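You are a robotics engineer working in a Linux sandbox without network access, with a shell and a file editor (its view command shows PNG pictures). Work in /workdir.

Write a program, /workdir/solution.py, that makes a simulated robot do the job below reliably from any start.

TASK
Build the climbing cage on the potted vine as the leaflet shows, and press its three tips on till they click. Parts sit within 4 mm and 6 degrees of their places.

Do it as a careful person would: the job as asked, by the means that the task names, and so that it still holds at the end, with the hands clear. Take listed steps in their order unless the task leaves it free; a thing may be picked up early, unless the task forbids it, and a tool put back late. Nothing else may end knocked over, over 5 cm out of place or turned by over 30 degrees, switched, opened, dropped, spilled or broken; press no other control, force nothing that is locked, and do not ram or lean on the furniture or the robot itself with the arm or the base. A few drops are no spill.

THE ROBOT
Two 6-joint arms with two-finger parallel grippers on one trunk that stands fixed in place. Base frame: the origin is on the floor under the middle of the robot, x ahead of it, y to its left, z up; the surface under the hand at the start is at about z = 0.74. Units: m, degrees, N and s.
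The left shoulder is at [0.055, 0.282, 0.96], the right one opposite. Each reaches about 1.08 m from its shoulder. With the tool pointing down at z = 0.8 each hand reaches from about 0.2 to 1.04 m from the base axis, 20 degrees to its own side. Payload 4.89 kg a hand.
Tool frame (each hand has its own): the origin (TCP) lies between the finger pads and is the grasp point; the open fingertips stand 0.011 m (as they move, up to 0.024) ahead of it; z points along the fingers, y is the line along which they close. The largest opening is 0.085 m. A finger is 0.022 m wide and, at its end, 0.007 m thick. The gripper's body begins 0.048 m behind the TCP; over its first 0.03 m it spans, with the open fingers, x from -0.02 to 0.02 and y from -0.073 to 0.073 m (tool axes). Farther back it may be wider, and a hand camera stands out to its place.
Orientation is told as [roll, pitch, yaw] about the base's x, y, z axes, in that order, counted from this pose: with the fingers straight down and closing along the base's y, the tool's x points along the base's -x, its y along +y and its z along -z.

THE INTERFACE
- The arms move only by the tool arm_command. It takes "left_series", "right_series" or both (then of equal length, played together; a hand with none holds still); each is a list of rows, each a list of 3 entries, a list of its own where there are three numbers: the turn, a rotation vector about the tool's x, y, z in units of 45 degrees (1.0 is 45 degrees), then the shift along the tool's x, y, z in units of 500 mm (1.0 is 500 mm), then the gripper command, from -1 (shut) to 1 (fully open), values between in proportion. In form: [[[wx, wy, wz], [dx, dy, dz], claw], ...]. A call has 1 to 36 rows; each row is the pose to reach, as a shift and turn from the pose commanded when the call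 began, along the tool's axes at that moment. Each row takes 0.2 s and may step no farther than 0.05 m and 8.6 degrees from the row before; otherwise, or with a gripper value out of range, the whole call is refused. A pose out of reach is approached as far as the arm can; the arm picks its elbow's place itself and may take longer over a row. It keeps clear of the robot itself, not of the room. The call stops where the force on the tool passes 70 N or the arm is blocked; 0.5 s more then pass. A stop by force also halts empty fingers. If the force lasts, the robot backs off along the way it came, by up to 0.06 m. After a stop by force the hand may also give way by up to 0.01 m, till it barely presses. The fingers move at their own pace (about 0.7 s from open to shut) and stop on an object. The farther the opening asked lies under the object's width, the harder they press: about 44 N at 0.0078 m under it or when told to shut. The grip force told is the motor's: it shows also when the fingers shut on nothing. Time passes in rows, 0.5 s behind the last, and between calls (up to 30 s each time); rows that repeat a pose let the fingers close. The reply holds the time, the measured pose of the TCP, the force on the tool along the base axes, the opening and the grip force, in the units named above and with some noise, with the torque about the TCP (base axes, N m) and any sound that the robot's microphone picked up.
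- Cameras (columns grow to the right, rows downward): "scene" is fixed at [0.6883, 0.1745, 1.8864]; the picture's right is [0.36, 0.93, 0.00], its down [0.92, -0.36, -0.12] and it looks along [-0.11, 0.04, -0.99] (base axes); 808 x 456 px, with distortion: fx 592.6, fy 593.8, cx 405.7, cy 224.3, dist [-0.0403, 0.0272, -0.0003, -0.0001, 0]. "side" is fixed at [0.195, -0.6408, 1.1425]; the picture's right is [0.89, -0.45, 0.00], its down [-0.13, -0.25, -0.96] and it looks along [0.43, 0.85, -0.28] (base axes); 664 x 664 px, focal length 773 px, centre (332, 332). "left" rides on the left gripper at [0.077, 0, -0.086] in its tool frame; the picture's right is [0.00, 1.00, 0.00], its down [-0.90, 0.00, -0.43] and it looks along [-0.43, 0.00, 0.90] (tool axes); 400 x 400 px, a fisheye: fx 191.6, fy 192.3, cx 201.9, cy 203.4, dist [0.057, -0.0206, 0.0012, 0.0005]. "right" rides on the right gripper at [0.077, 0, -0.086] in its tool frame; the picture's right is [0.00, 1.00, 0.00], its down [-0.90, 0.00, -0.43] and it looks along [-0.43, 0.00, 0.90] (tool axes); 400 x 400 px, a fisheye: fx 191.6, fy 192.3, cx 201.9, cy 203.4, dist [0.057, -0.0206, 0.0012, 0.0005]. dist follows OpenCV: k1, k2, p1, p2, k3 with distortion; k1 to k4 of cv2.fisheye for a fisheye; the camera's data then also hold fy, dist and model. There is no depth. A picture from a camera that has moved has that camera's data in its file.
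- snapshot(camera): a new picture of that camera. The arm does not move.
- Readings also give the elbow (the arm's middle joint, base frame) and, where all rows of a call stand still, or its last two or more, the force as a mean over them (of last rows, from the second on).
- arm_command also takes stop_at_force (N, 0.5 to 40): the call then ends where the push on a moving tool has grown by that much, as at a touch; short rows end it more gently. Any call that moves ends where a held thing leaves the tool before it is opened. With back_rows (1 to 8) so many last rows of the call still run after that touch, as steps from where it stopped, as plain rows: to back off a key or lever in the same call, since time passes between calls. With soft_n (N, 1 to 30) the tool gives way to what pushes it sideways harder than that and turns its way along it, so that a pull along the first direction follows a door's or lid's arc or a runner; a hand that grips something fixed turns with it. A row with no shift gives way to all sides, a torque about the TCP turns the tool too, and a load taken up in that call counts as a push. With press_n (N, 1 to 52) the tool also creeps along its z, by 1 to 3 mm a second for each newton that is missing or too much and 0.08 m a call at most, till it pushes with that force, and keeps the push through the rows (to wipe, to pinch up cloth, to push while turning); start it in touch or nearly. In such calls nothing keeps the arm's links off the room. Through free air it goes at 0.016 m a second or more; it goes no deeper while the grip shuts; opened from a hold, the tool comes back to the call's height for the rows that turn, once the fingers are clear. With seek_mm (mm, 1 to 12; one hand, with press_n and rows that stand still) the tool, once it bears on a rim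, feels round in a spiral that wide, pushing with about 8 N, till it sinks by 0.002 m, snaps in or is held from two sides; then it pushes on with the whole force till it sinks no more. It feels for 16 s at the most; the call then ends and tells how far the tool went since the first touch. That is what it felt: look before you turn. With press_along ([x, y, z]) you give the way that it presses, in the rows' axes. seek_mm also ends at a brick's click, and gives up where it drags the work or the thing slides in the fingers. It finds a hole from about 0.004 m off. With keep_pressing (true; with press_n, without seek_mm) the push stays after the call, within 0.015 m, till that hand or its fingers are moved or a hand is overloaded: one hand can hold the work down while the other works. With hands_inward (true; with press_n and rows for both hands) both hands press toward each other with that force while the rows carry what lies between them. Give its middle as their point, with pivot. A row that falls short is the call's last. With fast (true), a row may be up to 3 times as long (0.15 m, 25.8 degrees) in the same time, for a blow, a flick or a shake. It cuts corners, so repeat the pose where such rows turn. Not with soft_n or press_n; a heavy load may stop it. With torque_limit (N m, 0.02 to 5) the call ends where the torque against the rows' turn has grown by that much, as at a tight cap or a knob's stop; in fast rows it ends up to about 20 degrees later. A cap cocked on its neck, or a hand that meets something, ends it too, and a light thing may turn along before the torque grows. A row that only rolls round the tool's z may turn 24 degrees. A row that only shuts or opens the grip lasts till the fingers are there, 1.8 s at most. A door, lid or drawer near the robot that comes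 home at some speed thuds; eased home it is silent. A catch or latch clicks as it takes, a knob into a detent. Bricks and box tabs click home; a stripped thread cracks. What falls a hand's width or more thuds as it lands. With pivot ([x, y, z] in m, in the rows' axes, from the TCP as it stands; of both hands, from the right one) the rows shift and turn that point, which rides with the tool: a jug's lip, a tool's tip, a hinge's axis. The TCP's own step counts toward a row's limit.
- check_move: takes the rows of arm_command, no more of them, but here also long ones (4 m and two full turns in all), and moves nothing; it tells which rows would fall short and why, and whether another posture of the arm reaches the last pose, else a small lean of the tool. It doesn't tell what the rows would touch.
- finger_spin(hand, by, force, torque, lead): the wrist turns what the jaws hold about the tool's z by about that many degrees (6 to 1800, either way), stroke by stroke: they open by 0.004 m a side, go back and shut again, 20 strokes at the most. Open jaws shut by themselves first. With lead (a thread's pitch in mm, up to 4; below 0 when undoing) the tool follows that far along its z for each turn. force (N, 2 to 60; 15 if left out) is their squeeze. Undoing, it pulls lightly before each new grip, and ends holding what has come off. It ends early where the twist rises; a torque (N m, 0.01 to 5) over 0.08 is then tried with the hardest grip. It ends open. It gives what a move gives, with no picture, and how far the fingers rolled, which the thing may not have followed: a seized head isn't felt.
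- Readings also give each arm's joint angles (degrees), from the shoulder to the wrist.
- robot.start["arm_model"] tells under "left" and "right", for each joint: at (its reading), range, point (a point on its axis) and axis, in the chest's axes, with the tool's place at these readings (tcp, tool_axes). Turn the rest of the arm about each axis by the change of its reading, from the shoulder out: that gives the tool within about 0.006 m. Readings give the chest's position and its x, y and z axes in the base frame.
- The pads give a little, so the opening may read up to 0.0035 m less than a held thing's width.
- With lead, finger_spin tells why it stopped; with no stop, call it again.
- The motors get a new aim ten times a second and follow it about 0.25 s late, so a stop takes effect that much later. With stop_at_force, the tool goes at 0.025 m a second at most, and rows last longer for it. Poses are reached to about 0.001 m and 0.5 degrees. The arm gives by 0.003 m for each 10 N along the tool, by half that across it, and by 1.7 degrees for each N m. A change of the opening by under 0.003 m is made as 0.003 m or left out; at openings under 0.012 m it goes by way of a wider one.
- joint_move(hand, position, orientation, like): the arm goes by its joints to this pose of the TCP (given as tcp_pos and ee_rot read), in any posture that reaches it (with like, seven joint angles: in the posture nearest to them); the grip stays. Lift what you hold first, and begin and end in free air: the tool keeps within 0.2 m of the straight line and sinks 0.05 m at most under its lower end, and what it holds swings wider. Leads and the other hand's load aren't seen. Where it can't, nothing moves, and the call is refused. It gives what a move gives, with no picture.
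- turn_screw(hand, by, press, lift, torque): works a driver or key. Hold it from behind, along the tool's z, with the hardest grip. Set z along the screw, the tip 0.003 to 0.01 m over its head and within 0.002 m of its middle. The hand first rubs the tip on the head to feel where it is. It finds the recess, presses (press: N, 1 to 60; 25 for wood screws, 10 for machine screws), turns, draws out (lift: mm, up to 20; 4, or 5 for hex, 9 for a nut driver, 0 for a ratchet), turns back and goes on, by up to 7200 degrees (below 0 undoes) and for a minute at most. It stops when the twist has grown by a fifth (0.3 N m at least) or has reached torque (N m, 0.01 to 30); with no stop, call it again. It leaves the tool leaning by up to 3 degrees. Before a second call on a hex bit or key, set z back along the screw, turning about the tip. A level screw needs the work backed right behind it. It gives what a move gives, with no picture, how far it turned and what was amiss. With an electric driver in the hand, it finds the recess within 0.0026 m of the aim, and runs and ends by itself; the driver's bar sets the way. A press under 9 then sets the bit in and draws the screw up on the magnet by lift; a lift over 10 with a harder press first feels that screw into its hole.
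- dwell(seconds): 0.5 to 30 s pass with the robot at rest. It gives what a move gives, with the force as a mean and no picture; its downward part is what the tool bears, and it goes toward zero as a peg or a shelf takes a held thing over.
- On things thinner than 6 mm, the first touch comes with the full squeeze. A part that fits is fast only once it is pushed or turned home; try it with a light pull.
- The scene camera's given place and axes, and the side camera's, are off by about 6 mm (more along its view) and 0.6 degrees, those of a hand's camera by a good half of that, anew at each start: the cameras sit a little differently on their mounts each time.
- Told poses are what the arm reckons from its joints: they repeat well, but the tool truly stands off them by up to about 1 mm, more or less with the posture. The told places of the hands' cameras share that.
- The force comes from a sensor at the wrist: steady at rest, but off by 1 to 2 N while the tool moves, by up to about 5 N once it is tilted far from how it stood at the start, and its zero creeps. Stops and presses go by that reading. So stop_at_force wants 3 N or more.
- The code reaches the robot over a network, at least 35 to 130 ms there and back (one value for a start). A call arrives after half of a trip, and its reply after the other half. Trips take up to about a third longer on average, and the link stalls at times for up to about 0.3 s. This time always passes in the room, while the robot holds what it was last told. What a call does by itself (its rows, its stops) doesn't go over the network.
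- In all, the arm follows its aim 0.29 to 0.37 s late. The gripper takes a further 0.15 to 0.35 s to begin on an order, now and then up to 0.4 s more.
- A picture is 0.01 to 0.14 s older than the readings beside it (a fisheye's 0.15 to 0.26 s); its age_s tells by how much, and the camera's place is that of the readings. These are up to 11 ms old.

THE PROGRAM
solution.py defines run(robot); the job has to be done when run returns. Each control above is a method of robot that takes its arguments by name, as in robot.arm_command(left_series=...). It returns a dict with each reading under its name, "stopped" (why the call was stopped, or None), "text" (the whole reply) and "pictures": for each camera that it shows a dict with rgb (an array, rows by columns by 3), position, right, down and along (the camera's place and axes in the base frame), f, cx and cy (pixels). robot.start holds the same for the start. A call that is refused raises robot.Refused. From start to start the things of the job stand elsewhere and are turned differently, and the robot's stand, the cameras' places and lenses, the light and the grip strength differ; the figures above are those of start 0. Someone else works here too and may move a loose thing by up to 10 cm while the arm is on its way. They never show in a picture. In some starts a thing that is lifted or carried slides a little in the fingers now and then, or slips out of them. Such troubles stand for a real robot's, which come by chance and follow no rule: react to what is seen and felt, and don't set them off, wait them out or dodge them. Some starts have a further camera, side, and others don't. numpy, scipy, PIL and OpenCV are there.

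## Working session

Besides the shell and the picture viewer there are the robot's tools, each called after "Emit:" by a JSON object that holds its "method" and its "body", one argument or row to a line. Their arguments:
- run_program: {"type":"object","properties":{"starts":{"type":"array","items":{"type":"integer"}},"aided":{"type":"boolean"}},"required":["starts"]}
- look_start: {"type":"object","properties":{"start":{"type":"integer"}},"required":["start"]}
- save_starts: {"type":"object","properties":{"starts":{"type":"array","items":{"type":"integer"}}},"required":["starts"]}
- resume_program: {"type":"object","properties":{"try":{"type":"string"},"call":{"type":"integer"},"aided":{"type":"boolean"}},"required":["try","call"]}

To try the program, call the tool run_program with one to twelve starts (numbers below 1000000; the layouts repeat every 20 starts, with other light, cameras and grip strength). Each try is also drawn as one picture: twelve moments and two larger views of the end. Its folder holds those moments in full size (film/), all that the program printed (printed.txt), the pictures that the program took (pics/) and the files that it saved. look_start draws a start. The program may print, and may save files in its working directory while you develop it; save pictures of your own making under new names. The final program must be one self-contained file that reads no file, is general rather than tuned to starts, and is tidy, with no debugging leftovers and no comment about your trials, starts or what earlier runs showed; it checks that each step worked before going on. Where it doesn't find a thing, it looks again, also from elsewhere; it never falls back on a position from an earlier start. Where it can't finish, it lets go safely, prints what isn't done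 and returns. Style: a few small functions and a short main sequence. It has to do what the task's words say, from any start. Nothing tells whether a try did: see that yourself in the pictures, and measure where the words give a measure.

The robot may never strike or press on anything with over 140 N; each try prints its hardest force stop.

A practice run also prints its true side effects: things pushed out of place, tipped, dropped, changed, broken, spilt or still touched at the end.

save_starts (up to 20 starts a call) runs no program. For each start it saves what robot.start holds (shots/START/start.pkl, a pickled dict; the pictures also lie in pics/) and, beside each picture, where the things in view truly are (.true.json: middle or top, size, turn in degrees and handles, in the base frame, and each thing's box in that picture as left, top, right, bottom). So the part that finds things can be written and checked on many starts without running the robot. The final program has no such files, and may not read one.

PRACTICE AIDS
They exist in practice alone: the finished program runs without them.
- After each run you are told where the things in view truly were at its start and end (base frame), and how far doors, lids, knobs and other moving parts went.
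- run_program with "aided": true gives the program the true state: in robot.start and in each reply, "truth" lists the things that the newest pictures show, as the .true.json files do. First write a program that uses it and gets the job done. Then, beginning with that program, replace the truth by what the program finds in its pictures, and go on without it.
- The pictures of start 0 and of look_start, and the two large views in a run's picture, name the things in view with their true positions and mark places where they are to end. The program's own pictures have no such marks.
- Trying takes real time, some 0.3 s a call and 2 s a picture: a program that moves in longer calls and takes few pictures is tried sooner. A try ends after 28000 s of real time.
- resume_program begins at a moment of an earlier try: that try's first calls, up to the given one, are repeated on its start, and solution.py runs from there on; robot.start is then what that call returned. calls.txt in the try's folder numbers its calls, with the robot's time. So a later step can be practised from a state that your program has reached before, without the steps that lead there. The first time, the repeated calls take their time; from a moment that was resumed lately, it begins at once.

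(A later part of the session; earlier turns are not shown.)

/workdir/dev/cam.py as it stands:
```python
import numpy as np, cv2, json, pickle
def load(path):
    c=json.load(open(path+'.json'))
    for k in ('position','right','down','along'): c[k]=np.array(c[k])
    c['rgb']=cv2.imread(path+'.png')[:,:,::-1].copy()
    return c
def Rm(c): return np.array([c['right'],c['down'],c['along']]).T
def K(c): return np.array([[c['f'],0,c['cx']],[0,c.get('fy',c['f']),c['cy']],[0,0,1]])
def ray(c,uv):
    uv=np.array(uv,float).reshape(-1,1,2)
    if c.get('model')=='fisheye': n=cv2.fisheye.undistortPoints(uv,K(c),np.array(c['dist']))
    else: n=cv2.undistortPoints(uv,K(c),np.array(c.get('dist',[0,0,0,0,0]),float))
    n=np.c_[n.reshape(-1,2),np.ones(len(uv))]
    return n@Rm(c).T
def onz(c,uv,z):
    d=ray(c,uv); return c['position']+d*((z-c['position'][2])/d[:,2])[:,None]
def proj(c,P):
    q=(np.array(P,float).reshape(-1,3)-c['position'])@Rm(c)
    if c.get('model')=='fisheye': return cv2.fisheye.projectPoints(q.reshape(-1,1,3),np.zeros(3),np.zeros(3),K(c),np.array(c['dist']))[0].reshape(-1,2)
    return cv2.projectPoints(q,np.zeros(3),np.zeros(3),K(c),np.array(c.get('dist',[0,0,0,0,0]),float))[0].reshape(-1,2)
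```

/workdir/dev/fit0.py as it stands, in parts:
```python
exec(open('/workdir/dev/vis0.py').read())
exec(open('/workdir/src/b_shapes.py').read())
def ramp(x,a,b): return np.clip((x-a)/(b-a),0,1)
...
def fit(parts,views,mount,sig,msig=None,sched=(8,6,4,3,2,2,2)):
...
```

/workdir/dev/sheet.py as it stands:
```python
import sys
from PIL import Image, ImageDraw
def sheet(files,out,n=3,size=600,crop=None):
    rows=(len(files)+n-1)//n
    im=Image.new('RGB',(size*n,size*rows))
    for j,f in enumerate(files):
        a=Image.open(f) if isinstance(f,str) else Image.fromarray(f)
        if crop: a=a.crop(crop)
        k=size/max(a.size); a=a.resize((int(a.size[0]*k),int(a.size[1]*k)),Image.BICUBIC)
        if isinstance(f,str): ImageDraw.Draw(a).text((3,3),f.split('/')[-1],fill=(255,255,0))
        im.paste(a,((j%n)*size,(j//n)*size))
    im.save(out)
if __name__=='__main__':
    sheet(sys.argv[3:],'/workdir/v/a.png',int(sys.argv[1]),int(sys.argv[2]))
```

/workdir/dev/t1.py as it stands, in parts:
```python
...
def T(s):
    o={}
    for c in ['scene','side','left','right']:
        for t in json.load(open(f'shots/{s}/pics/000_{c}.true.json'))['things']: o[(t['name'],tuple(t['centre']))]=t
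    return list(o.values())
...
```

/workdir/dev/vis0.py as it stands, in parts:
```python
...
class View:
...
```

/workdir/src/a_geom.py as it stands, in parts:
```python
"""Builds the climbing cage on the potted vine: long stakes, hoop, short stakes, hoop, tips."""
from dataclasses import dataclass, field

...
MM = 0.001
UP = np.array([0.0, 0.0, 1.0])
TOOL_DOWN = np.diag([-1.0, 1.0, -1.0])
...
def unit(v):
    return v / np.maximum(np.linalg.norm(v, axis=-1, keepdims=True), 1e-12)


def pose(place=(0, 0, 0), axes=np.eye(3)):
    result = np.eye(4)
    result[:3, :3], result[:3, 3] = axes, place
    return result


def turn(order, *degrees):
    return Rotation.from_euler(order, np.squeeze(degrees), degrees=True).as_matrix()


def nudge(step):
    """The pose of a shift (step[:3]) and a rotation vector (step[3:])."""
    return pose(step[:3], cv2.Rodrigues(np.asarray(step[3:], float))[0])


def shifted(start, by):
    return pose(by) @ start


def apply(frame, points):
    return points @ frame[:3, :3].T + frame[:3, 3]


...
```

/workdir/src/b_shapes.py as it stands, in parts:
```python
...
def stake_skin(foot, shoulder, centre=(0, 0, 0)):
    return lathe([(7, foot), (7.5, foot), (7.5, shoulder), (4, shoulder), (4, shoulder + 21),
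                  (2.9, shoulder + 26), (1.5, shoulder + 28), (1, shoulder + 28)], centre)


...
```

Emit:
{"method": "run_program", "body": {
  "starts": [0],
  "aided": true
}}

```text
start 0: the program ran to its end; ended at 72 s after 45 calls; force stops 0; side effects: none; picture: runs/004_start0/film.png
truly, at the start (base frame, m): potted vine middle [0.599, 0.157, 0.825], turned 26.0 degrees; long stake middle [0.648, -0.008, 0.813], turned -90.0 degrees; long stake middle [0.648, -0.07, 0.813], turned -90.0 degrees; long stake middle [0.648, -0.132, 0.813], turned -90.0 degrees; cage hoop middle [0.597, 0.622, 0.755], turned 136.0 degrees; short stake middle [0.59, -0.008, 0.795], turned -90.0 degrees; short stake middle [0.59, -0.07, 0.795], turned -90.0 degrees; short stake middle [0.59, -0.132, 0.795], turned -90.0 degrees; cage hoop middle [0.538, 0.393, 0.755], turned 108.0 degrees; stake tip middle [0.521, -0.039, 0.759], turned -158.0 degrees; stake tip middle [0.494, -0.087, 0.753], turned -96.0 degrees; stake tip middle [0.672, -0.18, 0.75], turned -155.0 degrees; stake board middle [0.59, -0.07, 0.753], turned -90.0 degrees; name plate middle [0.775, 0.39, 1.41], turned -90.0 degrees; tea towel middle [0.806, -0.232, 0.763], its own corners [[0.816, -0.094, 0.741], [0.737, -0.239, 0.741], [0.878, -0.34, 0.741], [0.884, -0.2, 0.752]], 23% lying open; hoop board middle [0.579, 0.468, 0.744], turned -90.0 degrees
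truly, at the end (base frame, m): potted vine middle [0.603, 0.16, 0.825], turned 21.0 degrees; long stake middle [0.657, 0.151, 0.894], turned -93.0 degrees; long stake middle [0.648, -0.07, 0.813], turned -90.0 degrees; long stake middle [0.648, -0.132, 0.813], turned -90.0 degrees; cage hoop middle [0.597, 0.622, 0.755], turned 136.0 degrees; short stake middle [0.59, -0.008, 0.795], turned -90.0 degrees; short stake middle [0.59, -0.07, 0.795], turned -90.0 degrees; short stake middle [0.59, -0.132, 0.795], turned -90.0 degrees; cage hoop middle [0.538, 0.393, 0.755], turned 108.0 degrees; stake tip middle [0.521, -0.039, 0.759], turned -158.0 degrees; stake tip middle [0.494, -0.087, 0.753], turned -96.0 degrees; stake tip middle [0.672, -0.18, 0.75], turned -155.0 degrees; yellow t-shirt middle [0.808, 0.074, 0.772], its own corners (two of the hem, then the upper outer ends) [[0.729, 0.07, 0.741], [0.801, 0.078, 0.741], [0.857, -0.024, 0.741], [0.753, 0.151, 0.741]], the middle of its top edge [0.892, 0.052, 0.745], 20% lying open; hoop board middle [0.579, 0.468, 0.744], turned -90.0 degrees; stake board middle [0.59, -0.07, 0.753], turned -90.0 degrees; cage leaflet middle [0.83, 0.454, 0.873], turned -91.0 degrees
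gap 0.0153 43.3 stopped in row 15 (right hand): the force on the tool changed by as much as was asked; the commanded pose now lies on the row's line, as far along as the tool got []
time: 47.5
left_tcp_pos: [0.4194, 0.4997, 1.0002]
left_ee_rot: [0.0, -0.1, -0.1]
left_ft_force: [0.1, 0.8, 0.2]
left_ft_torque: [-0.11, 0.02, 0.0]
left_finger_gap: 0.0852
left_gripper_force: 0.0
left_
right t 50.1 err mm [1.4 0.1 0.2] deg [-0.33 -0.28  0.15] F [0.2, 0.1, -0.9] T [-0.02, -0.01, -0.04] gap 0.0153 44.0 None []
off 0.004
right t 51.4 err mm [ 0.4 -0.4 -0.1] deg [ 0.13 -0.02 -0.35] F [0.6, -0.2, 0.0] T [0.0, 0.1, 0.0] gap 0.0153 43.5 None []
right t 55.2 err mm [-1.4  0.4 -0.1] deg [0.27 0.49 0.1 ] F [-2.2, 1.2, 1.1] T [0.04, 0.33, 0.02] gap 0.0153 44.0 None []
right t 58.1 err mm [-0.8  0.6  0.6] deg [0.13 0.24 0.15] F [-4.7, 1.0, 2.6] T [0.07, 0.53, 0.04] gap 0.0153 43.2 None []
right t 61.7 err mm [-0.3 -0.2  4.1] deg [ 0.13 -0.15 -0.1 ] F [-3.9, 1.6, 0.5] T [0.11, 0.27, -0.03] gap 0.0153 43.7 stopped in row 14 (right hand): the force on the tool changed by as much as was asked; the commanded pose now lies on the row's line, as far along as the tool got []
time: 61.7
left_tcp_pos: [0.4193, 0.4998, 1.0002]
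left_ee_rot: [0.0, -0.1, -0.1]
left_ft_force: [0.1, 0.7, 0.4]
left_ft_torque: [-0.09, 0.01, 0.0]
left_finger_gap: 0.0852
left_gripper_force: 0.0
left_
right t 64.4 err mm [ 1.  -0.9 -0.3] deg [-0.6  -0.77 -0.05] F [0.5, 0.0, -0.8] T [0.0, 0.03, -0.02] gap 0.0153 44.1 None []
right t 65.7 err mm [ 0.4 -0.3  0.3] deg [-0.26  0.17 -0.15] F [1.0, 0.1, -0.2] T [-0.03, 0.12, 0.0] gap 0.0153 44.1 None []
right t 68.5 err mm [ 0.6 -0.5 14. ] deg [-0.19  0.1  -0.05] F [0.6, 0.3, 1.2] T [-0.01, 0.01, -0.02] gap 0.0153 43.9 stopped in row 11 (right hand): the force on the tool changed by as much as was asked; the commanded pose now lies on the row's line, as far along as the tool got []
right grip 0.0315 0.0 [0.2, 0.2, 0.7] None
right t 72.2 err mm [-0.  -0.4 -0.4] deg [ 0.33 -0.12  0.4 ] F [0.7, -0.3, 0.0] T [0.03, 0.08, 0.01] gap 0.0315 0.1 None []
[{'name': 'long stake', 'centre': [0.657, 0.151, 0.894], 'size': [0.016, 0.016, 0.128], 'yaw': -93.0, 'tilt': 0, 'foot_top_z': [0.83, 0.958]}, {'name': 'long stake', 'centre': [0.648, -0.07, 0.813], 'size': [0.016, 0.016, 0.128], 'yaw': -90.0, 'tilt': 0, 'foot_top_z': [0.749, 0.877]}, {'name': 'long stake', 'centre': [0.648, -0.132, 0.813], 'size': [0.016, 0.016, 0.128], 'yaw': -90.0, 'tilt': 0, 'foot_top_z': [0.749, 0.877]}]
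```

```bash
cd /workdir; grep -v "^left_\|^time" runs/004_start0/printed.txt | cut -c1-150 | sed 's/stopped in row/STOP/; s/(right hand.*//' | head -24; ls runs/004_start0/pics/*.png | xargs -n1 basename | tr '\n' ' '; python3 - <<'E'
import sys,glob; sys.path.insert(0,'/workdir/dev')
from t1 import *
import pickle
m,m2=pickle.load(open('dev/m0.pkl','rb')); t=T(0)
F=sorted(glob.glob('runs/004_start0/pics/*right.png'))
for f in F[1:4]:
    v=View(load(f[:-4]))
    st=dict(skins=[(stake_skin(0,100,np.r_[x['centre'][:2],.749]-[.62,-.07,.8]),green) if x['name'][0]=='l' else (stake_skin(0,65,np.r_[x['centre'][:2],.749]-[.62,-.07,.8]),lime) for x in t if x['name'].endswith(' stake')],pose=pose([.62,-.07,.8]))
    _,E=fit([st],[v],m2,[.01]*3+[1e-5]*3); print(v.c['age_s'],v.told[:3,3]*1e3,st['pose'][:3,3]*1e3)
sheet([F[4],F[6],F[7],F[8],F[9],F[-1]],'v/a.png',3,500)
E
```

```text
left t 2.1 err mm [-0.6  0.1  0.2] deg [-0.2 -0.1 -0.1] F [-0.5, -0.1, 0.3] T [0.02, -0.08, 0.01] gap 0.0852 0.1 None []
right t 4.0 err mm [-0.6  0.6  0.2] deg [-0.02 -0.13 -0.05] F [0.4, 0.5, 0.9] T [-0.11, 0.1, -0.02] gap 0.0852 0.1 None []
right t 8.9 err mm [ 0.7 -0.  -0.6] deg [-0.01  0.22  0.05] F [-0.4, 0.3, 0.8] T [-0.11, -0.01, -0.07] gap 0.0324 0.1 None []
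right t 11.8 err mm [-0.1 -0.3 -0.1] deg [-0.01  0.22  0.05] F [-0.3, 0.9, 0.5] T [-0.16, -0.02, -0.1] gap 0.0324 0.1 None []
right grip 0.0153 43.8 [-0.5, 1.0, 0.4] None
right t 16.6 err mm [-0.3  0.  -0.3] deg [-0.15 -0.29  0.05] F [-0.3, 0.6, 0.1] T [-0.11, -0.01, -0.09] gap 0.0153 43.8 None []
right t 18.5 err mm [-0.2  0.   0.5] deg [0.08 0.04 0.05] F [0.1, 0.0, -0.6] T [-0.02, -0.03, -0.03] gap 0.0153 44.0 None []
right t 20.8 err mm [0.6 0.  0.4] deg [-0.07 -0.06 -0.15] F [-0.1, 0.1, -0.9] T [-0.03, -0.05, -0.05] gap 0.0153 44.2 None []
off 0
right t 23.0 err mm [-0.1 -0.3 -0.5] deg [-0.07 -0.06 -0.15] F [0.1, 0.1, 0.9] T [-0.07, 0.07, -0.02] gap 0.0153 44.1 None []
right t 26.8 err mm [ 0.3  0.  -0.2] deg [-0.07 -0.06 -0.15] F [0.2, 0.2, -0.2] T [-0.04, 0.01, -0.03] gap 0.0153 43.4 None []
right t 29.5 err mm [0.  0.  0.3] deg [0.07 0.45 0.4 ] F [0.2, 0.6, -0.4] T [-0.09, 0.03, -0.06] gap 0.0153 43.5 None []
right t 33.1 err mm [-0.4 -0.2  4.1] deg [ 0.39 -0.2  -0.1 ] F [0.2, 0.0, 1.0] T [0.04, 0.01, -0.01] gap 0.0153 43.4 STOP 14 
right t 35.7 err mm [ 0.  -0.2 -0.3] deg [-0.07 -0.06 -0.15] F [-0.4, 0.4, -1.0] T [-0.04, -0.1, -0.08] gap 0.0153 43.7 None []
off 0.002
right t 37.0 err mm [ 0.  -0.1  0.3] deg [-0.07 -0.06  0.35] F [-0.4, 0.3, -1.3] T [0.0, -0.09, -0.08] gap 0.0153 44.0 None []
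right t 41.0 err mm [-0.9  0.7 -0.6] deg [-0.26  0.31 -0.1 ] F [-1.9, -1.3, 0.0] T [-0.06, 0.2, 0.0] gap 0.0153 44.4 None []
right t 43.8 err mm [-0.6 -0.1  1.1] deg [ 0.26  0.09 -0.05] F [-3.2, 0.2, 0.8] T [-0.01, 0.22, -0.02] gap 0.0153 43.8 None []
right t 47.5 err mm [-0.3  0.3  4. ] deg [0.33 0.01 0.05] F [-3.6, 0.7, 0.3] T [-0.05, 0.27, -0.03] gap 0.0153 43.3 STOP 15 
right t 50.1 err mm [1.4 0.1 0.2] deg [-0.33 -0.28  0.15] F [0.2, 0.1, -0.9] T [-0.02, -0.01, -0.04] gap 0.0153 44.0 None []
off 0.004
right t 51.4 err mm [ 0.4 -0.4 -0.1] deg [ 0.13 -0.02 -0.35] F [0.6, -0.2, 0.0] T [0.0, 0.1, 0.0] gap 0.0153 43.5 None []
right t 55.2 err mm [-1.4  0.4 -0.1] deg [0.27 0.49 0.1 ] F [-2.2, 1.2, 1.1] T [0.04, 0.33, 0.02] gap 0.0153 44.0 None []
right t 58.1 err mm [-0.8  0.6  0.6] deg [0.13 0.24 0.15] F [-4.7, 1.0, 2.6] T [0.07, 0.53, 0.04] gap 0.0153 43.2 None []
000_left.png 000_right.png 000_scene.png 000_side.png 003_right.png 006_right.png 008_right.png 010_right.png 013_right.png 015_right.png 019_right.png 021_right.png 023_right.png 029_side.png 032_right.png 038_side.png 041_right.png 047_side.png 054_right.png 055_side.png 0.171 [ 405.  -154.2  986.5] [620.48 -70.06 799.38]
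0.171 [ 405.  -154.4  986.5] [620.12 -70.52 799.51]
0.162 [ 405.  -154.4  986.4] [620.08 -70.55 799.54]
```

View /workdir/v/a.png

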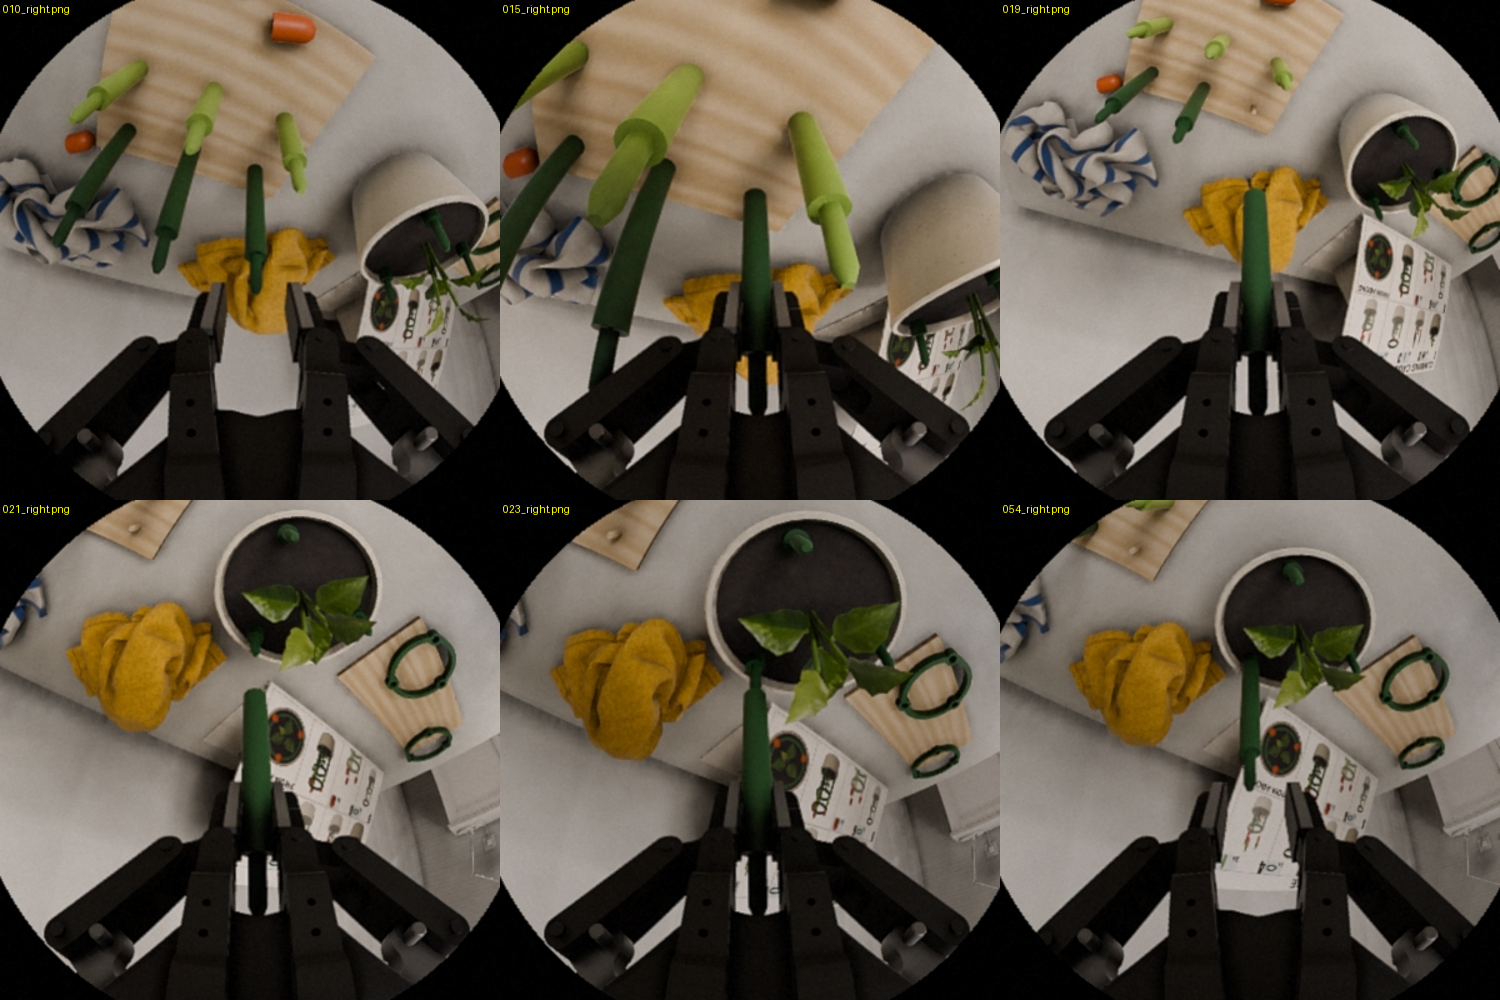

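```bash
cd /workdir; cat > src/b_shapes.py <<'E'

# ---------------------------------------------------------------- colours (white-balanced pixels)

def ramp(x, zero, one):
    return np.clip((x - zero) / (one - zero), 0, 1)


def chroma(rgb):
    """How much greener than red, and greener than blue, the pixels are."""
    logs = np.log(rgb + 0.04)
    return logs[..., 1] - logs[..., 0], logs[..., 1] - logs[..., 2]


def green(rgb):
    u, v = chroma(rgb)
    return ramp(u - 0.2 * v, 0.03, 0.17)


def lime(rgb):
    u, v = chroma(rgb)
    return ramp(v, 0.25, 0.5) * ramp(u, -0.1, 0) * ramp(u - 0.2 * v, 0.2, 0.1)


def orange(rgb):
    u, v = chroma(rgb)
    return ramp(-u - 0.12 * v, 0.2, 0.4)


# ---------------------------------------------------------------- the kit

TABLE = 0.74
BOARD_HEIGHT = 9 * MM
BOARD_HALF = np.array([85, 95]) * MM
CAGE_RADIUS = 55 * MM
PEG_SEAT = 90 * MM
SPIGOT = 28 * MM
HOOP_HEIGHT = 12 * MM
FINGER_REACH = 24 * MM
FINGER_HALF = 11 * MM
THIRDS = np.array([turn("z", 120 * i)[:, 0] for i in range(3)])


@dataclass(eq=False)
class Kind:
    name: str
    colour: Callable
    skin: np.ndarray        # surface points with their normals
    core: np.ndarray        # points well inside
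    width: float            # across, where the fingers hold it
    attitudes: list         # ways to rest, as poses about a point on the search level
    grasps: list = ()       # (cost, tool pose in the part's frame), good for mounting it
    rough_grasps: list = ()  # the same, good only for laying it down elsewhere
    shoulder: float = 0.0   # height of the foot of its spigot


@dataclass(eq=False)
class Part:
    kind: Kind
    pose: np.ndarray        # in the base frame, or in the tool frame while held
    held: bool = False
    match: float = 0.0      # share of its outline that the last fit found
    edges: int = 0          # number of outline points that the last fit found

    @property
    def middle(self):
        return apply(self.pose, self.kind.core.mean(0))


def lathe(profile, centre=(0, 0, 0)):
    """Surface points with their normals of a (radius, height) profile in mm, turned about z."""
    profile = np.array(profile, float)
    runs = np.diff(profile, axis=0)
    slopes = np.unwrap(np.arctan2(-runs[:, 0], runs[:, 1]))
    stations = []
    for start, run, slope, following in zip(profile, runs, slopes, [*slopes[1:], -np.inf]):
        count = max(1, round(np.linalg.norm(run) / 1.2))
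        stations += [(*(start + run * (k + 0.5) / count), slope) for k in range(count)]
        stations += [(*(start + run), s) for s in np.arange(slope + 0.05, max(slope, following), 0.1)]
    r, h, s = np.array(stations).T[:, :, None]
    a = np.linspace(0, 2 * np.pi, int(max(60, 4 * r.max())), endpoint=False)
    points = np.stack([r * np.cos(a), r * np.sin(a), h + 0 * a], -1) * MM + centre
    normals = np.stack([np.cos(s) * np.cos(a), np.cos(s) * np.sin(a), np.sin(s) + 0 * a], -1)
    return np.concatenate([points, normals], -1).reshape(-1, 6)


def stake_skin(foot, shoulder, centre=(0, 0, 0)):
    return lathe([(6, foot), (7.5, foot), (7.5, shoulder), (4, shoulder), (4, shoulder + 21),
                  (2.9, shoulder + 26), (1.5, shoulder + 28), (1, shoulder + 28)], centre)


def along_axis(low, high):
    return np.outer(np.arange(low, high + 1, 6) * MM, UP)


def resting(anchor, leans, headings):
    """Poses that put the part's anchor point at the origin."""
    return [pose(axes=turn("yz", a, b)) @ pose(-np.array(anchor) * MM) for a in leans for b in headings]


def tool_axes(heading, tilt, spin=0):
    """Fingers down, tilted toward the heading; without spin the camera is on the low side."""
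    return turn("yz", -tilt, heading) @ TOOL_DOWN @ turn("z", spin)


def corner_grasp(heading, tilt, depth, height, spin=0):
    """The tool with the leading corner of its pads that deep past the axis, at that height."""
    axes = tool_axes(0, tilt)
    place = np.array([depth, 0, height]) * MM - axes @ [-FINGER_HALF, 0, FINGER_REACH]
    return pose(axes=turn("z", heading)) @ pose(place, tool_axes(0, tilt, spin))


def make_stake(name, colour, shoulder):
    grasps = [(cost, corner_grasp(heading, tilt, depth, shoulder - down))
              for cost, tilt, depth, down in ((0, 30, 17, 30), (3, 40, 17, 28), (8, 45, 6, 16))
              for heading in range(0, 360, 15)]
    rough = [(abs(tilt - 90) / 10, corner_grasp(180, tilt, 6, shoulder / 2 + 11, spin))
             for tilt in (90, 70, 50) for spin in (0, 180)]
    attitudes = resting((0, 0, 4), [0], [0]) + resting((0, 0, shoulder / 2), [90], range(0, 360, 10))
    return Kind(name, colour, stake_skin(0, shoulder), along_axis(4, shoulder + 22), 15 * MM,
                attitudes, grasps, rough, shoulder * MM)


def make_hoop():
    ring = lathe([(55, 0), (59, 0), (59, 12), (51, 12), (51, 0), (55, 0)])
    eyes = np.vstack([lathe([(5, 0), (10, 0), (10, 12), (5, 12)], CAGE_RADIUS * d) for d in THIRDS])
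    core = np.array([turn("z", a) @ [55, 0, 6] for a in range(0, 360, 10) if a % 120] +
                    [turn("z", a) @ [r, 0, 6] for a in (0, 120, 240) for r in (48, 62)]) * MM
    grasps = [(cost, pose(axes=turn("z", eye + off)) @
               pose([CAGE_RADIUS, 0, FINGER_REACH + 2 * MM], tool_axes(side, 0)))
              for eye in (0, 120, 240) for cost, off in ((0, 60), (6, 35), (6, 85)) for side in (90, -90)]
    attitudes = [pose(axes=turn("z", a)) @ pose([-CAGE_RADIUS * np.cos(np.radians(a)),
                                                 CAGE_RADIUS * np.sin(np.radians(a)), -4 * MM])
                 for a in range(0, 120, 10)]
    return Kind("hoop", green, np.vstack([ring, eyes]), core, 8 * MM, attitudes, grasps, grasps)


def make_tip():
    dome = [(10 * np.cos(a), 18 + 10 * np.sin(a)) for a in np.linspace(0, 1.5, 16)]
    skin = lathe([(5, 0), (10, 0), *dome])
    grasps = [(cost, corner_grasp(heading, tilt, 8.5, height))
              for cost, tilt, height in ((0, 45, 17.5), (3, 55, 19.5)) for heading in range(0, 360, 15)]
    rough = [(abs(tilt - 90) / 15, pose(10 * MM * UP, tool_axes(180, tilt, spin)) @ pose(-back * MM * UP))
             for tilt in range(45, 150, 15) for spin in (0, 180) for back in (15.5, 18, 20)]
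    rough += [(7, pose(14 * MM * UP, tool_axes(180, 90, spin)) @ pose(-back * MM * UP))
              for spin in (90, -90) for back in (15.5, 19)]
    attitudes = resting((0, 0, 6), [0], [0]) + resting((0, 0, 14), [90, 55, 130], range(0, 360, 30))
    return Kind("tip", orange, skin, along_axis(8, 20), 20 * MM, attitudes, grasps, rough)


def make_pot():
    """The pot is known by its three pegs; its frame lies on the table."""
    skin = np.vstack([stake_skin(79, 90, CAGE_RADIUS * d) for d in THIRDS])
    core = np.vstack([along_axis(84, 110) + CAGE_RADIUS * d for d in THIRDS])
    return Kind("potted vine", green, skin, core, 15 * MM, resting((55, 0, 85), [0], range(0, 360, 6)))


LONG_STAKE = make_stake("long stake", green, 100)
SHORT_STAKE = make_stake("short stake", lime, 65)
HOOP, TIP, POT = make_hoop(), make_tip(), make_pot()
LEAFLET = [LONG_STAKE] * 3 + [HOOP] + [SHORT_STAKE] * 3 + [HOOP] + [TIP] * 3

E
sed -i 's/^from dataclasses import dataclass, field/from dataclasses import dataclass\nfrom itertools import product\nfrom typing import Callable/; /cKDTree/d' src/a_geom.py
cat > src/c_vision.py <<'E'

# ---------------------------------------------------------------- pictures

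def hand_boxes(opening):
    """The gripper as boxes (low corner, high corner) in the tool frame."""
    half = opening / MM / 2
    ahead = 24 - 13 * (half / 42.5) ** 3
    side = [([-11, half, ahead - 6], [11, half + 7, ahead]),
            ([-11, half, ahead - 39], [11, half + 14, ahead - 6]),
            ([-20, half, -48], [20, half + 30, ahead - 39]),
            ([-20, half, -85], [20, max(68, half + 31), -40])]
    mirrored = [([a[0], -b[1], a[2]], [b[0], -a[1], b[2]]) for a, b in side]
    middle = [([-20, -43, -85], [20, 43, -48]), ([-57, -40, -190], [40, 40, -78]),
              ([40, -15, -130], [101, 15, -80])]
    return np.array(side + mirrored + middle) * MM


def box_points(box, count=2):
    steps = np.array(list(product(np.linspace(0, 1, count), repeat=3)))
    return box[0] + steps * (box[1] - box[0])


class Picture:
    """One shot of a hand's fisheye camera, white-balanced on the table."""

    def __init__(self, hand, data):
        self.hand, self.tool = hand, hand.tool
        axes = Rotation.from_matrix(np.column_stack([data["right"], data["down"], data["along"]]))
        self.told = pose(data["position"], axes.as_matrix())
        self.focal = np.array([data["f"], data["fy"]])
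        self.centre = np.array([data["cx"], data["cy"]])
        self.distortion = np.r_[data["dist"][::-1], 1]
        self.rgb = data["rgb"] / self.white(data["rgb"].astype(np.float32))
        self.open_view = self.past_the_hand(float(hand.read("finger_gap")))
        self.masks = {}

    @staticmethod
    def white(rgb):
        pixels = rgb[rgb.max(-1) > 0.6 * np.percentile(rgb.max(-1), 95)]
        return np.median(pixels[np.ptp(pixels, axis=1) <= 0.25 * pixels.max(1)], axis=0)

    @property
    def frame(self):
        return self.told @ self.hand.mount

    def project(self, local):
        radius = np.hypot(local[..., 0], local[..., 1]) + 1e-12
        angle = np.minimum(np.arctan2(radius, local[..., 2]), 1.5)
        scale = angle * np.polyval(self.distortion, angle ** 2) / radius
        return local[..., :2] * scale[..., None] * self.focal + self.centre

    def past_the_hand(self, opening):
        """1 where the picture shows the room, 0 on the gripper and outside the lens."""
        mask = np.zeros(self.rgb.shape[:2], np.uint8)
        cv2.circle(mask[4:-4, 4:-4], tuple(int(c) - 4 for c in self.centre), int(1.12 * self.focal[0]), 1, -1)
        to_camera = np.linalg.inv(self.frame) @ self.tool
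        for box in hand_boxes(opening)[:9]:
            corners = self.project(apply(to_camera, box_points(box, 3)))
            cv2.fillConvexPoly(mask, cv2.convexHull(np.round(corners).astype(np.int32)), 0)
        return mask

    def to_camera(self, part):
        return np.linalg.inv(self.frame) @ (self.tool @ part.pose if part.held else part.pose)

    def mask(self, colour):
        if colour not in self.masks:
            self.masks[colour] = cv2.GaussianBlur(colour(cv2.GaussianBlur(self.rgb, (0, 0), 0.8)), (0, 0), 1.2)
        return self.masks[colour]


def pick(image, pixels):
    """The image's values at the nearest pixels; its border stands for all beyond it."""
    index = np.clip(np.round(pixels).astype(int), 0, np.array(image.shape[1::-1]) - 1)
    return image[index[..., 1], index[..., 0]]


def shown(pictures, colour, points):
    """How well the pictures agree that these places have the colour, from 0 to 1."""
    total = count = 0
    for picture in pictures:
        pixels = picture.project(apply(np.linalg.inv(picture.frame), points))
        seen = pick(picture.open_view, pixels)
        total, count = total + seen * pick(picture.mask(colour), pixels), count + seen
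    return total / np.maximum(count, min(2, len(pictures)))


# ---------------------------------------------------------------- fitting outlines

def silhouette(picture, parts):
    mask = np.zeros(picture.rgb.shape[:2], np.uint8)
    for part in parts:
        pixels = picture.project(apply(picture.to_camera(part), part.kind.skin[:, :3]))
        index = np.clip(np.round(pixels).astype(int), 0, np.array(mask.shape[::-1]) - 1)
        mask[index[:, 1], index[:, 0]] = 1
    return cv2.morphologyEx(mask, cv2.MORPH_CLOSE, np.ones((4, 4), np.uint8), anchor=(-1, -1))


def outline(picture, part, covered):
    """The part's visible outline: its points, their pixels, the outward directions in the picture,
    and how far each point moves outward there when it shifts along the camera's axes."""
    frame, skin = picture.to_camera(part), part.kind.skin
    rays = unit(skin[:, :3] + frame[:3, :3].T @ frame[:3, 3])
    grazed = skin[abs(np.sum(rays * skin[:, 3:], 1)) < 0.052]
    local, normals = apply(frame, grazed[:, :3]), grazed[:, 3:] @ frame[:3, :3].T
    pixels = picture.project(local)
    slopes = np.stack([picture.project(local + 1e-6 * axis) - pixels for axis in np.eye(3)], -1) / 1e-6
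    tangents = np.einsum("nij,nj->ni", slopes, np.cross(normals, local))
    outward = unit(tangents[:, ::-1] * [1, -1])
    outward *= np.sign(np.einsum("ni,nij,nj->n", outward, slopes, normals))[:, None]
    beside = pixels + 2.5 * outward
    keep = np.flatnonzero(pick(picture.open_view, pixels) & pick(picture.open_view, beside) & ~pick(covered, beside))
    keep = keep[np.unique(np.round(pixels[keep] / 1.2) @ [1, 1000], return_index=True)[1]]
    return grazed[keep, :3], pixels[keep], outward[keep], np.einsum("ni,nij->nj", outward[keep], slopes[keep])


def edge_offsets(picture, colour, pixels, outward, reach):
    """How many pixels outward the colour ends at each outline point, and whether it does."""
    steps = np.arange(-reach - 2, reach + 2.01, 0.5)
    lines = pixels[:, None] + steps[:, None] * outward[:, None]
    across = outward[:, None, ::-1] * [0.7, -0.7]
    rgb = sum(cv2.remap(picture.rgb, (lines + k * across).astype(np.float32), None, cv2.INTER_LINEAR)
              for k in (-1, 0, 1)) / 3
    likeness = colour(rgb)
    ends = likeness[:, :-8] * (1 - likeness[:, 8:])
    contrast = rgb[:, :-8] - rgb[:, 8:]
    sharpness = np.sum((rgb[:, 3:-5] - rgb[:, 5:-3]) * unit(contrast), -1)
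    best = np.argmax(ends * sharpness * (1 - 0.5 * (steps[4:-4] / reach) ** 2), 1)
    rows = np.arange(len(pixels))
    window = np.sum(rgb[rows[:, None], best[:, None] + np.arange(9)] * contrast[rows, best][:, None], -1)
    weights = np.clip(-np.diff(window), 0, None) ** 2 + 1e-12
    offsets = steps[best + 4] + weights @ np.arange(-1.75, 2, 0.5) / weights.sum(1)
    return offsets, (ends[rows, best] > 0.25) & (np.linalg.norm(contrast[rows, best], axis=1) > 0.04)


def edge_equations(parts, pictures, reach, others):
    """Linear equations for nudges of the parts and (last) of the camera; also grades the parts."""
    blocks, offsets = [np.zeros((0, 6 * len(parts) + 6))], [np.zeros(0)]
    tally = np.zeros((len(parts), 2))
    for picture in pictures:
        covered = {colour: silhouette(picture, [p for p in [*parts, *others] if p.kind.colour is colour])
                   for colour in {part.kind.colour for part in parts}}
        for i, part in enumerate(parts):
            points, pixels, outward, slopes = outline(picture, part, covered[part.kind.colour])
            if not len(points):
                continue
            off, found = edge_offsets(picture, part.kind.colour, pixels, outward, reach)
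            tally[i] += np.sum(found & (abs(off) < 1)), len(off)
            frame, points, slopes = picture.to_camera(part), points[found], slopes[found]
            own = slopes @ frame[:3, :3]
            block = np.zeros((len(points), 6 * len(parts) + 6))
            block[:, 6 * i:6 * i + 6] = np.hstack([own, np.cross(points, own)])
            block[:, -6:] = -np.hstack([slopes, np.cross(apply(frame, points), slopes)])
            blocks.append(block)
            offsets.append(off[found])
    for part, (found, expected) in zip(parts, tally):
        part.match, part.edges = found / max(expected, 20), int(found)
    return np.vstack(blocks), np.concatenate(offsets)


def slack(shift, tilt, spin=None, rise=None):
    """How far a pose may be off, in mm and degrees."""
    return np.r_[np.array([shift, shift, rise or shift]) * MM, np.radians([tilt, tilt, spin or tilt])]


def fit(parts, pictures, leeway, reaches=(8, 5, 3, 2, 2), others=(), calibrate=None):
    """Moves the parts (and the camera mount of the hand to calibrate) onto their outlines."""
    scale = np.concatenate([leeway] * len(parts) + [slack(5, 0.4) if calibrate else slack(1e-6, 1e-6)])
    moved = np.zeros(len(scale))
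    for reach in reaches:
        slopes, offsets = edge_equations(parts, pictures, reach, others)
        slopes, step = slopes * scale, np.zeros(len(scale))
        for _ in range(4):
            weights = 1 / (1 + ((offsets - slopes @ step) / (0.25 * reach)) ** 2)
            step = np.linalg.solve(slopes.T @ (slopes * weights[:, None]) + np.eye(len(scale)),
                                   slopes.T @ (weights * offsets) - moved)
        moved += step
        nudges = [nudge(row) for row in (step * scale).reshape(-1, 6)]
        for part, change in zip(parts, nudges):
            part.pose = part.pose @ change
        if calibrate:
            calibrate.mount = calibrate.mount @ nudges[-1]


def guesses(kind, pictures, level, centre, span):
    """Groups of rival poses, one group for each place where the pictures suggest such a part."""
    xs, ys = (np.arange(c - s, c + s, 3 * MM) for c, s in zip(centre, span))
    grid = np.stack([*np.meshgrid(xs, ys), np.full((len(ys), len(xs)), level)], -1).reshape(-1, 3)
    likeness = shown(pictures, kind.colour, grid)
    seeds = grid[np.argsort(-likeness)[:min(2500, np.sum(likeness > 0.35))]]
    cores = np.array([apply(attitude, kind.core) for attitude in kind.attitudes])
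    scores = np.array([shown(pictures, kind.colour, seeds[:, None] + core).mean(-1) for core in cores])
    middles = cores.mean(1)[:, None, :2] + seeds[:, :2]
    while scores.size and scores.max() > 0.5:
        best = np.unravel_index(scores.argmax(), scores.shape)
        distance = np.linalg.norm(middles - middles[best], axis=-1)
        near = np.where(distance < 15 * MM, scores, 0)
        rivals = [a for a in np.argsort(-near.max(1)) if near[a].max() > 0.85 * scores[best]]
        yield [shifted(kind.attitudes[a], seeds[near[a].argmax()]) for a in rivals]
        scores[distance < max(18 * MM, 0.4 * np.ptp(cores[best[0]], axis=0)[:2].max())] = 0


def find(kind, pictures, level, centre, span, count, tries=3):
    """Up to count parts of the kind that rest about that level, within span of the centre."""
    leeway = slack(10, 0.01, 10, 3) if kind.name == POT.name else slack(10, 20)
    found = []
    for _, rivals in zip(range(count + 4), guesses(kind, pictures, level, centre, span)):
        parts = [Part(kind, rival) for rival in rivals[:tries]]
        for part in parts:
            fit([part], pictures, leeway, (7, 5, 3, 3, 2, 2))
        best = max(parts, key=lambda part: part.match)
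        if best.match > 0.3 and all(np.linalg.norm(best.middle - p.middle) > 14 * MM for p in found):
            found.append(best)
    return sorted(found, key=lambda part: -part.match)[:count]

E
cat > dev/off.py <<'E'
import sys,glob,json,time,pickle; sys.path.insert(0,'/workdir/dev')
import os; os.chdir('/workdir')
for f in ('a_geom','b_shapes','c_vision'): exec(compile(open(f'/workdir/src/{f}.py').read(),f,'exec'))
from cam import load
from sheet import sheet
np.set_printoptions(precision=2,suppress=True,linewidth=170)
NOM=pose([.077,0,-.086],np.array([[0,1,0],[-.9026,0,-.4305],[-.4305,0,.9026]]).T)
class FH:
    def __init__(s): s.mount=np.eye(4); s.gap=.085
    def read(s,w): return s.gap
def pic(h,f,gap=.085):
    c=load(f[:-4]); h.gap=gap
    h.tool=pose(c['position'],np.array([c['right'],c['down'],c['along']]).T)@np.linalg.inv(NOM)
    p=Picture(h,c); p.raw=c['rgb']; return p
def T(s):
    o={}
    for c in ['scene','side','left','right']:
        for t in json.load(open(f'shots/{s%20}/pics/000_{c}.true.json'))['things']: o[(t['name'],tuple(t['centre']))]=t
    return list(o.values())
def draw(p,parts,z=3,crop=True,others=()):
    im=cv2.resize((255*(p.raw/255.)**.7).astype(np.uint8),None,fx=z,fy=z,interpolation=cv2.INTER_CUBIC); al=[]
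    m=cv2.resize(p.open_view,None,fx=z,fy=z,interpolation=cv2.INTER_NEAREST); im[m==0,2]=np.maximum(im[m==0,2],90)
    for part in parts:
        pts,px,out,_=outline(p,part,silhouette(p,[q for q in [*parts,*others] if q.kind.colour is part.kind.colour]))
        if not len(px): continue
        off,ok=edge_offsets(p,part.kind.colour,px,out,2)
        for uv,o,k in zip(px,off,ok):
            a=(uv+.5)*z; al.append(a); cv2.circle(im,(int(a[0]),int(a[1])),1 if z>2 else 0,(255,255,255) if k and abs(o)<1 else (255,0,255),-1)
    if not crop or not al: return im
    al=np.array(al); c=(al.min(0)+al.max(0))/2; h=(np.ptp(al,axis=0).max()/2+10*z)
    return cv2.getRectSubPix(im,(int(2*h),int(2*h)),tuple(c))
E
cat > dev/t3.py <<'E'
from off import *
for s in range(20):
    L,R=FH(),FH(); P=[pic(L,f'shots/{s}/pics/000_left.png'),pic(R,f'shots/{s}/pics/000_right.png')]
    t=T(s); line=''; t0=time.time()
    for kind,name,n,lev in ((POT,'potted vine',1,.825),(HOOP,'cage hoop',2,.753),(LONG_STAKE,'long stake',3,.753),(SHORT_STAKE,'short stake',3,.753),(TIP,'stake tip',3,.753)):
        F=find(kind,P if kind is not HOOP else P[:1],lev,(.58,.2),(.3,.55),n)
        line+=' '+name[:5]+':'+','.join(f"{min(np.linalg.norm(p.middle[:2]-x['centre'][:2]) for x in t if x['name']==name)*1e3:.0f}({p.match:.2f})" for p in F)
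    print(s,line,round(time.time()-t0,1))
E
python3 dev/t3.py
```

```text
0  potte:5(0.54) cage : long :30(0.77),34(0.72),257(0.61) short:5(0.82),4(0.82),5(0.80) stake:5(0.92),1(0.76),461(0.62) 2.5
1  potte:5(0.60) cage :3(0.90) long : short:2(0.94),1(0.90),2(0.85) stake:4(1.00),2(0.95),1(0.90) 2.5
2  potte:3(0.53) cage :0(0.93),2(0.93) long : short:4(0.81),4(0.79),4(0.76) stake:3(0.99),2(0.92),1(0.87) 2.5
3  potte: cage :3(0.91),5(0.89) long : short:3(0.76),3(0.76),20(0.75) stake:6(0.78),4(0.59) 1.8
4  potte:4(0.65) cage :7(0.91),9(0.90) long :4(0.74),8(0.73) short:4(0.81),5(0.78),5(0.75) stake:12(0.99),9(0.72),6(0.63) 3.5
5  potte:3(0.66) cage :9(0.91),6(0.90) long :3(0.83),20(0.65),238(0.46) short:4(0.79),7(0.76),11(0.71) stake:3(1.00),3(1.00),4(0.83) 3.4
6  potte:4(0.71) cage :7(0.91),11(0.89) long :4(0.78),22(0.70),2(0.61) short:2(0.78),3(0.75),28(0.70) stake:3(1.00),6(0.90),2(0.88) 4.1
7  potte:5(0.66) cage :4(0.93),6(0.92) long :5(0.91),7(0.87),31(0.86) short:5(0.88),6(0.84),6(0.56) stake:4(1.00),11(0.97),7(0.88) 4.1
8  potte:9(0.48) cage : long :27(0.62),35(0.58),227(0.48) short:8(0.85),7(0.75),5(0.71) stake:7(0.82),6(0.81),4(0.76) 2.4
9  potte: cage : long :2(0.81),7(0.58) short:2(0.82),4(0.71),2(0.65) stake:3(1.00),2(0.86),9(0.83) 2.5
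10  potte:1(0.54) cage :6(0.95),4(0.90) long :2(0.97),2(0.86),48(0.57) short:2(0.95),2(0.94),2(0.87) stake:1(1.00),0(1.00),4(0.96) 2.9
11  potte:4(0.51) cage :4(0.91),6(0.88) long :22(0.72),11(0.56) short:5(0.86),6(0.84),6(0.69) stake:6(1.00),9(0.86),6(0.84) 2.9
12  potte:4(0.60) cage :6(0.92),4(0.88) long :5(0.77),5(0.62),234(0.45) short:6(0.89),6(0.87),7(0.62) stake:4(0.97),7(0.90),5(0.65) 3.5
13  potte:6(0.60) cage :7(0.92),4(0.91) long :7(0.88),25(0.88),31(0.70) short:7(0.76),9(0.73),7(0.70) stake:2(0.78),4(0.72),4(0.68) 3.6
14  potte:5(0.63) cage : long :6(0.90),39(0.71),37(0.67) short:6(0.82),8(0.81),9(0.81) stake:8(0.88),1(0.79),6(0.68) 2.8
15  potte: cage :1(0.92) long :12(0.62),28(0.51) short:7(0.90),8(0.84),4(0.80) stake:7(1.00),12(0.90),2(0.86) 2.3
16  potte:3(0.47) cage : long :3(0.81),13(0.61) short:4(0.84),4(0.82),60(0.76) stake:4(0.94),3(0.86),2(0.75) 1.9
17  potte:9(0.53) cage :9(0.90),5(0.87) long :25(0.78),264(0.53),191(0.43) short:8(0.87),10(0.84),9(0.76) stake:10(0.92),8(0.90),11(0.85) 3.2
18  potte:4(0.66) cage :5(0.93),3(0.93) long :12(0.57),16(0.49),20(0.34) short:12(0.58),28(0.57),30(0.49) stake:1(0.76),3(0.75),1(0.71) 2.9
19  potte:1(0.57) cage : long :49(0.73) short:4(0.89),4(0.88),3(0.87) stake:3(1.00),3(0.97) 2.1
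```

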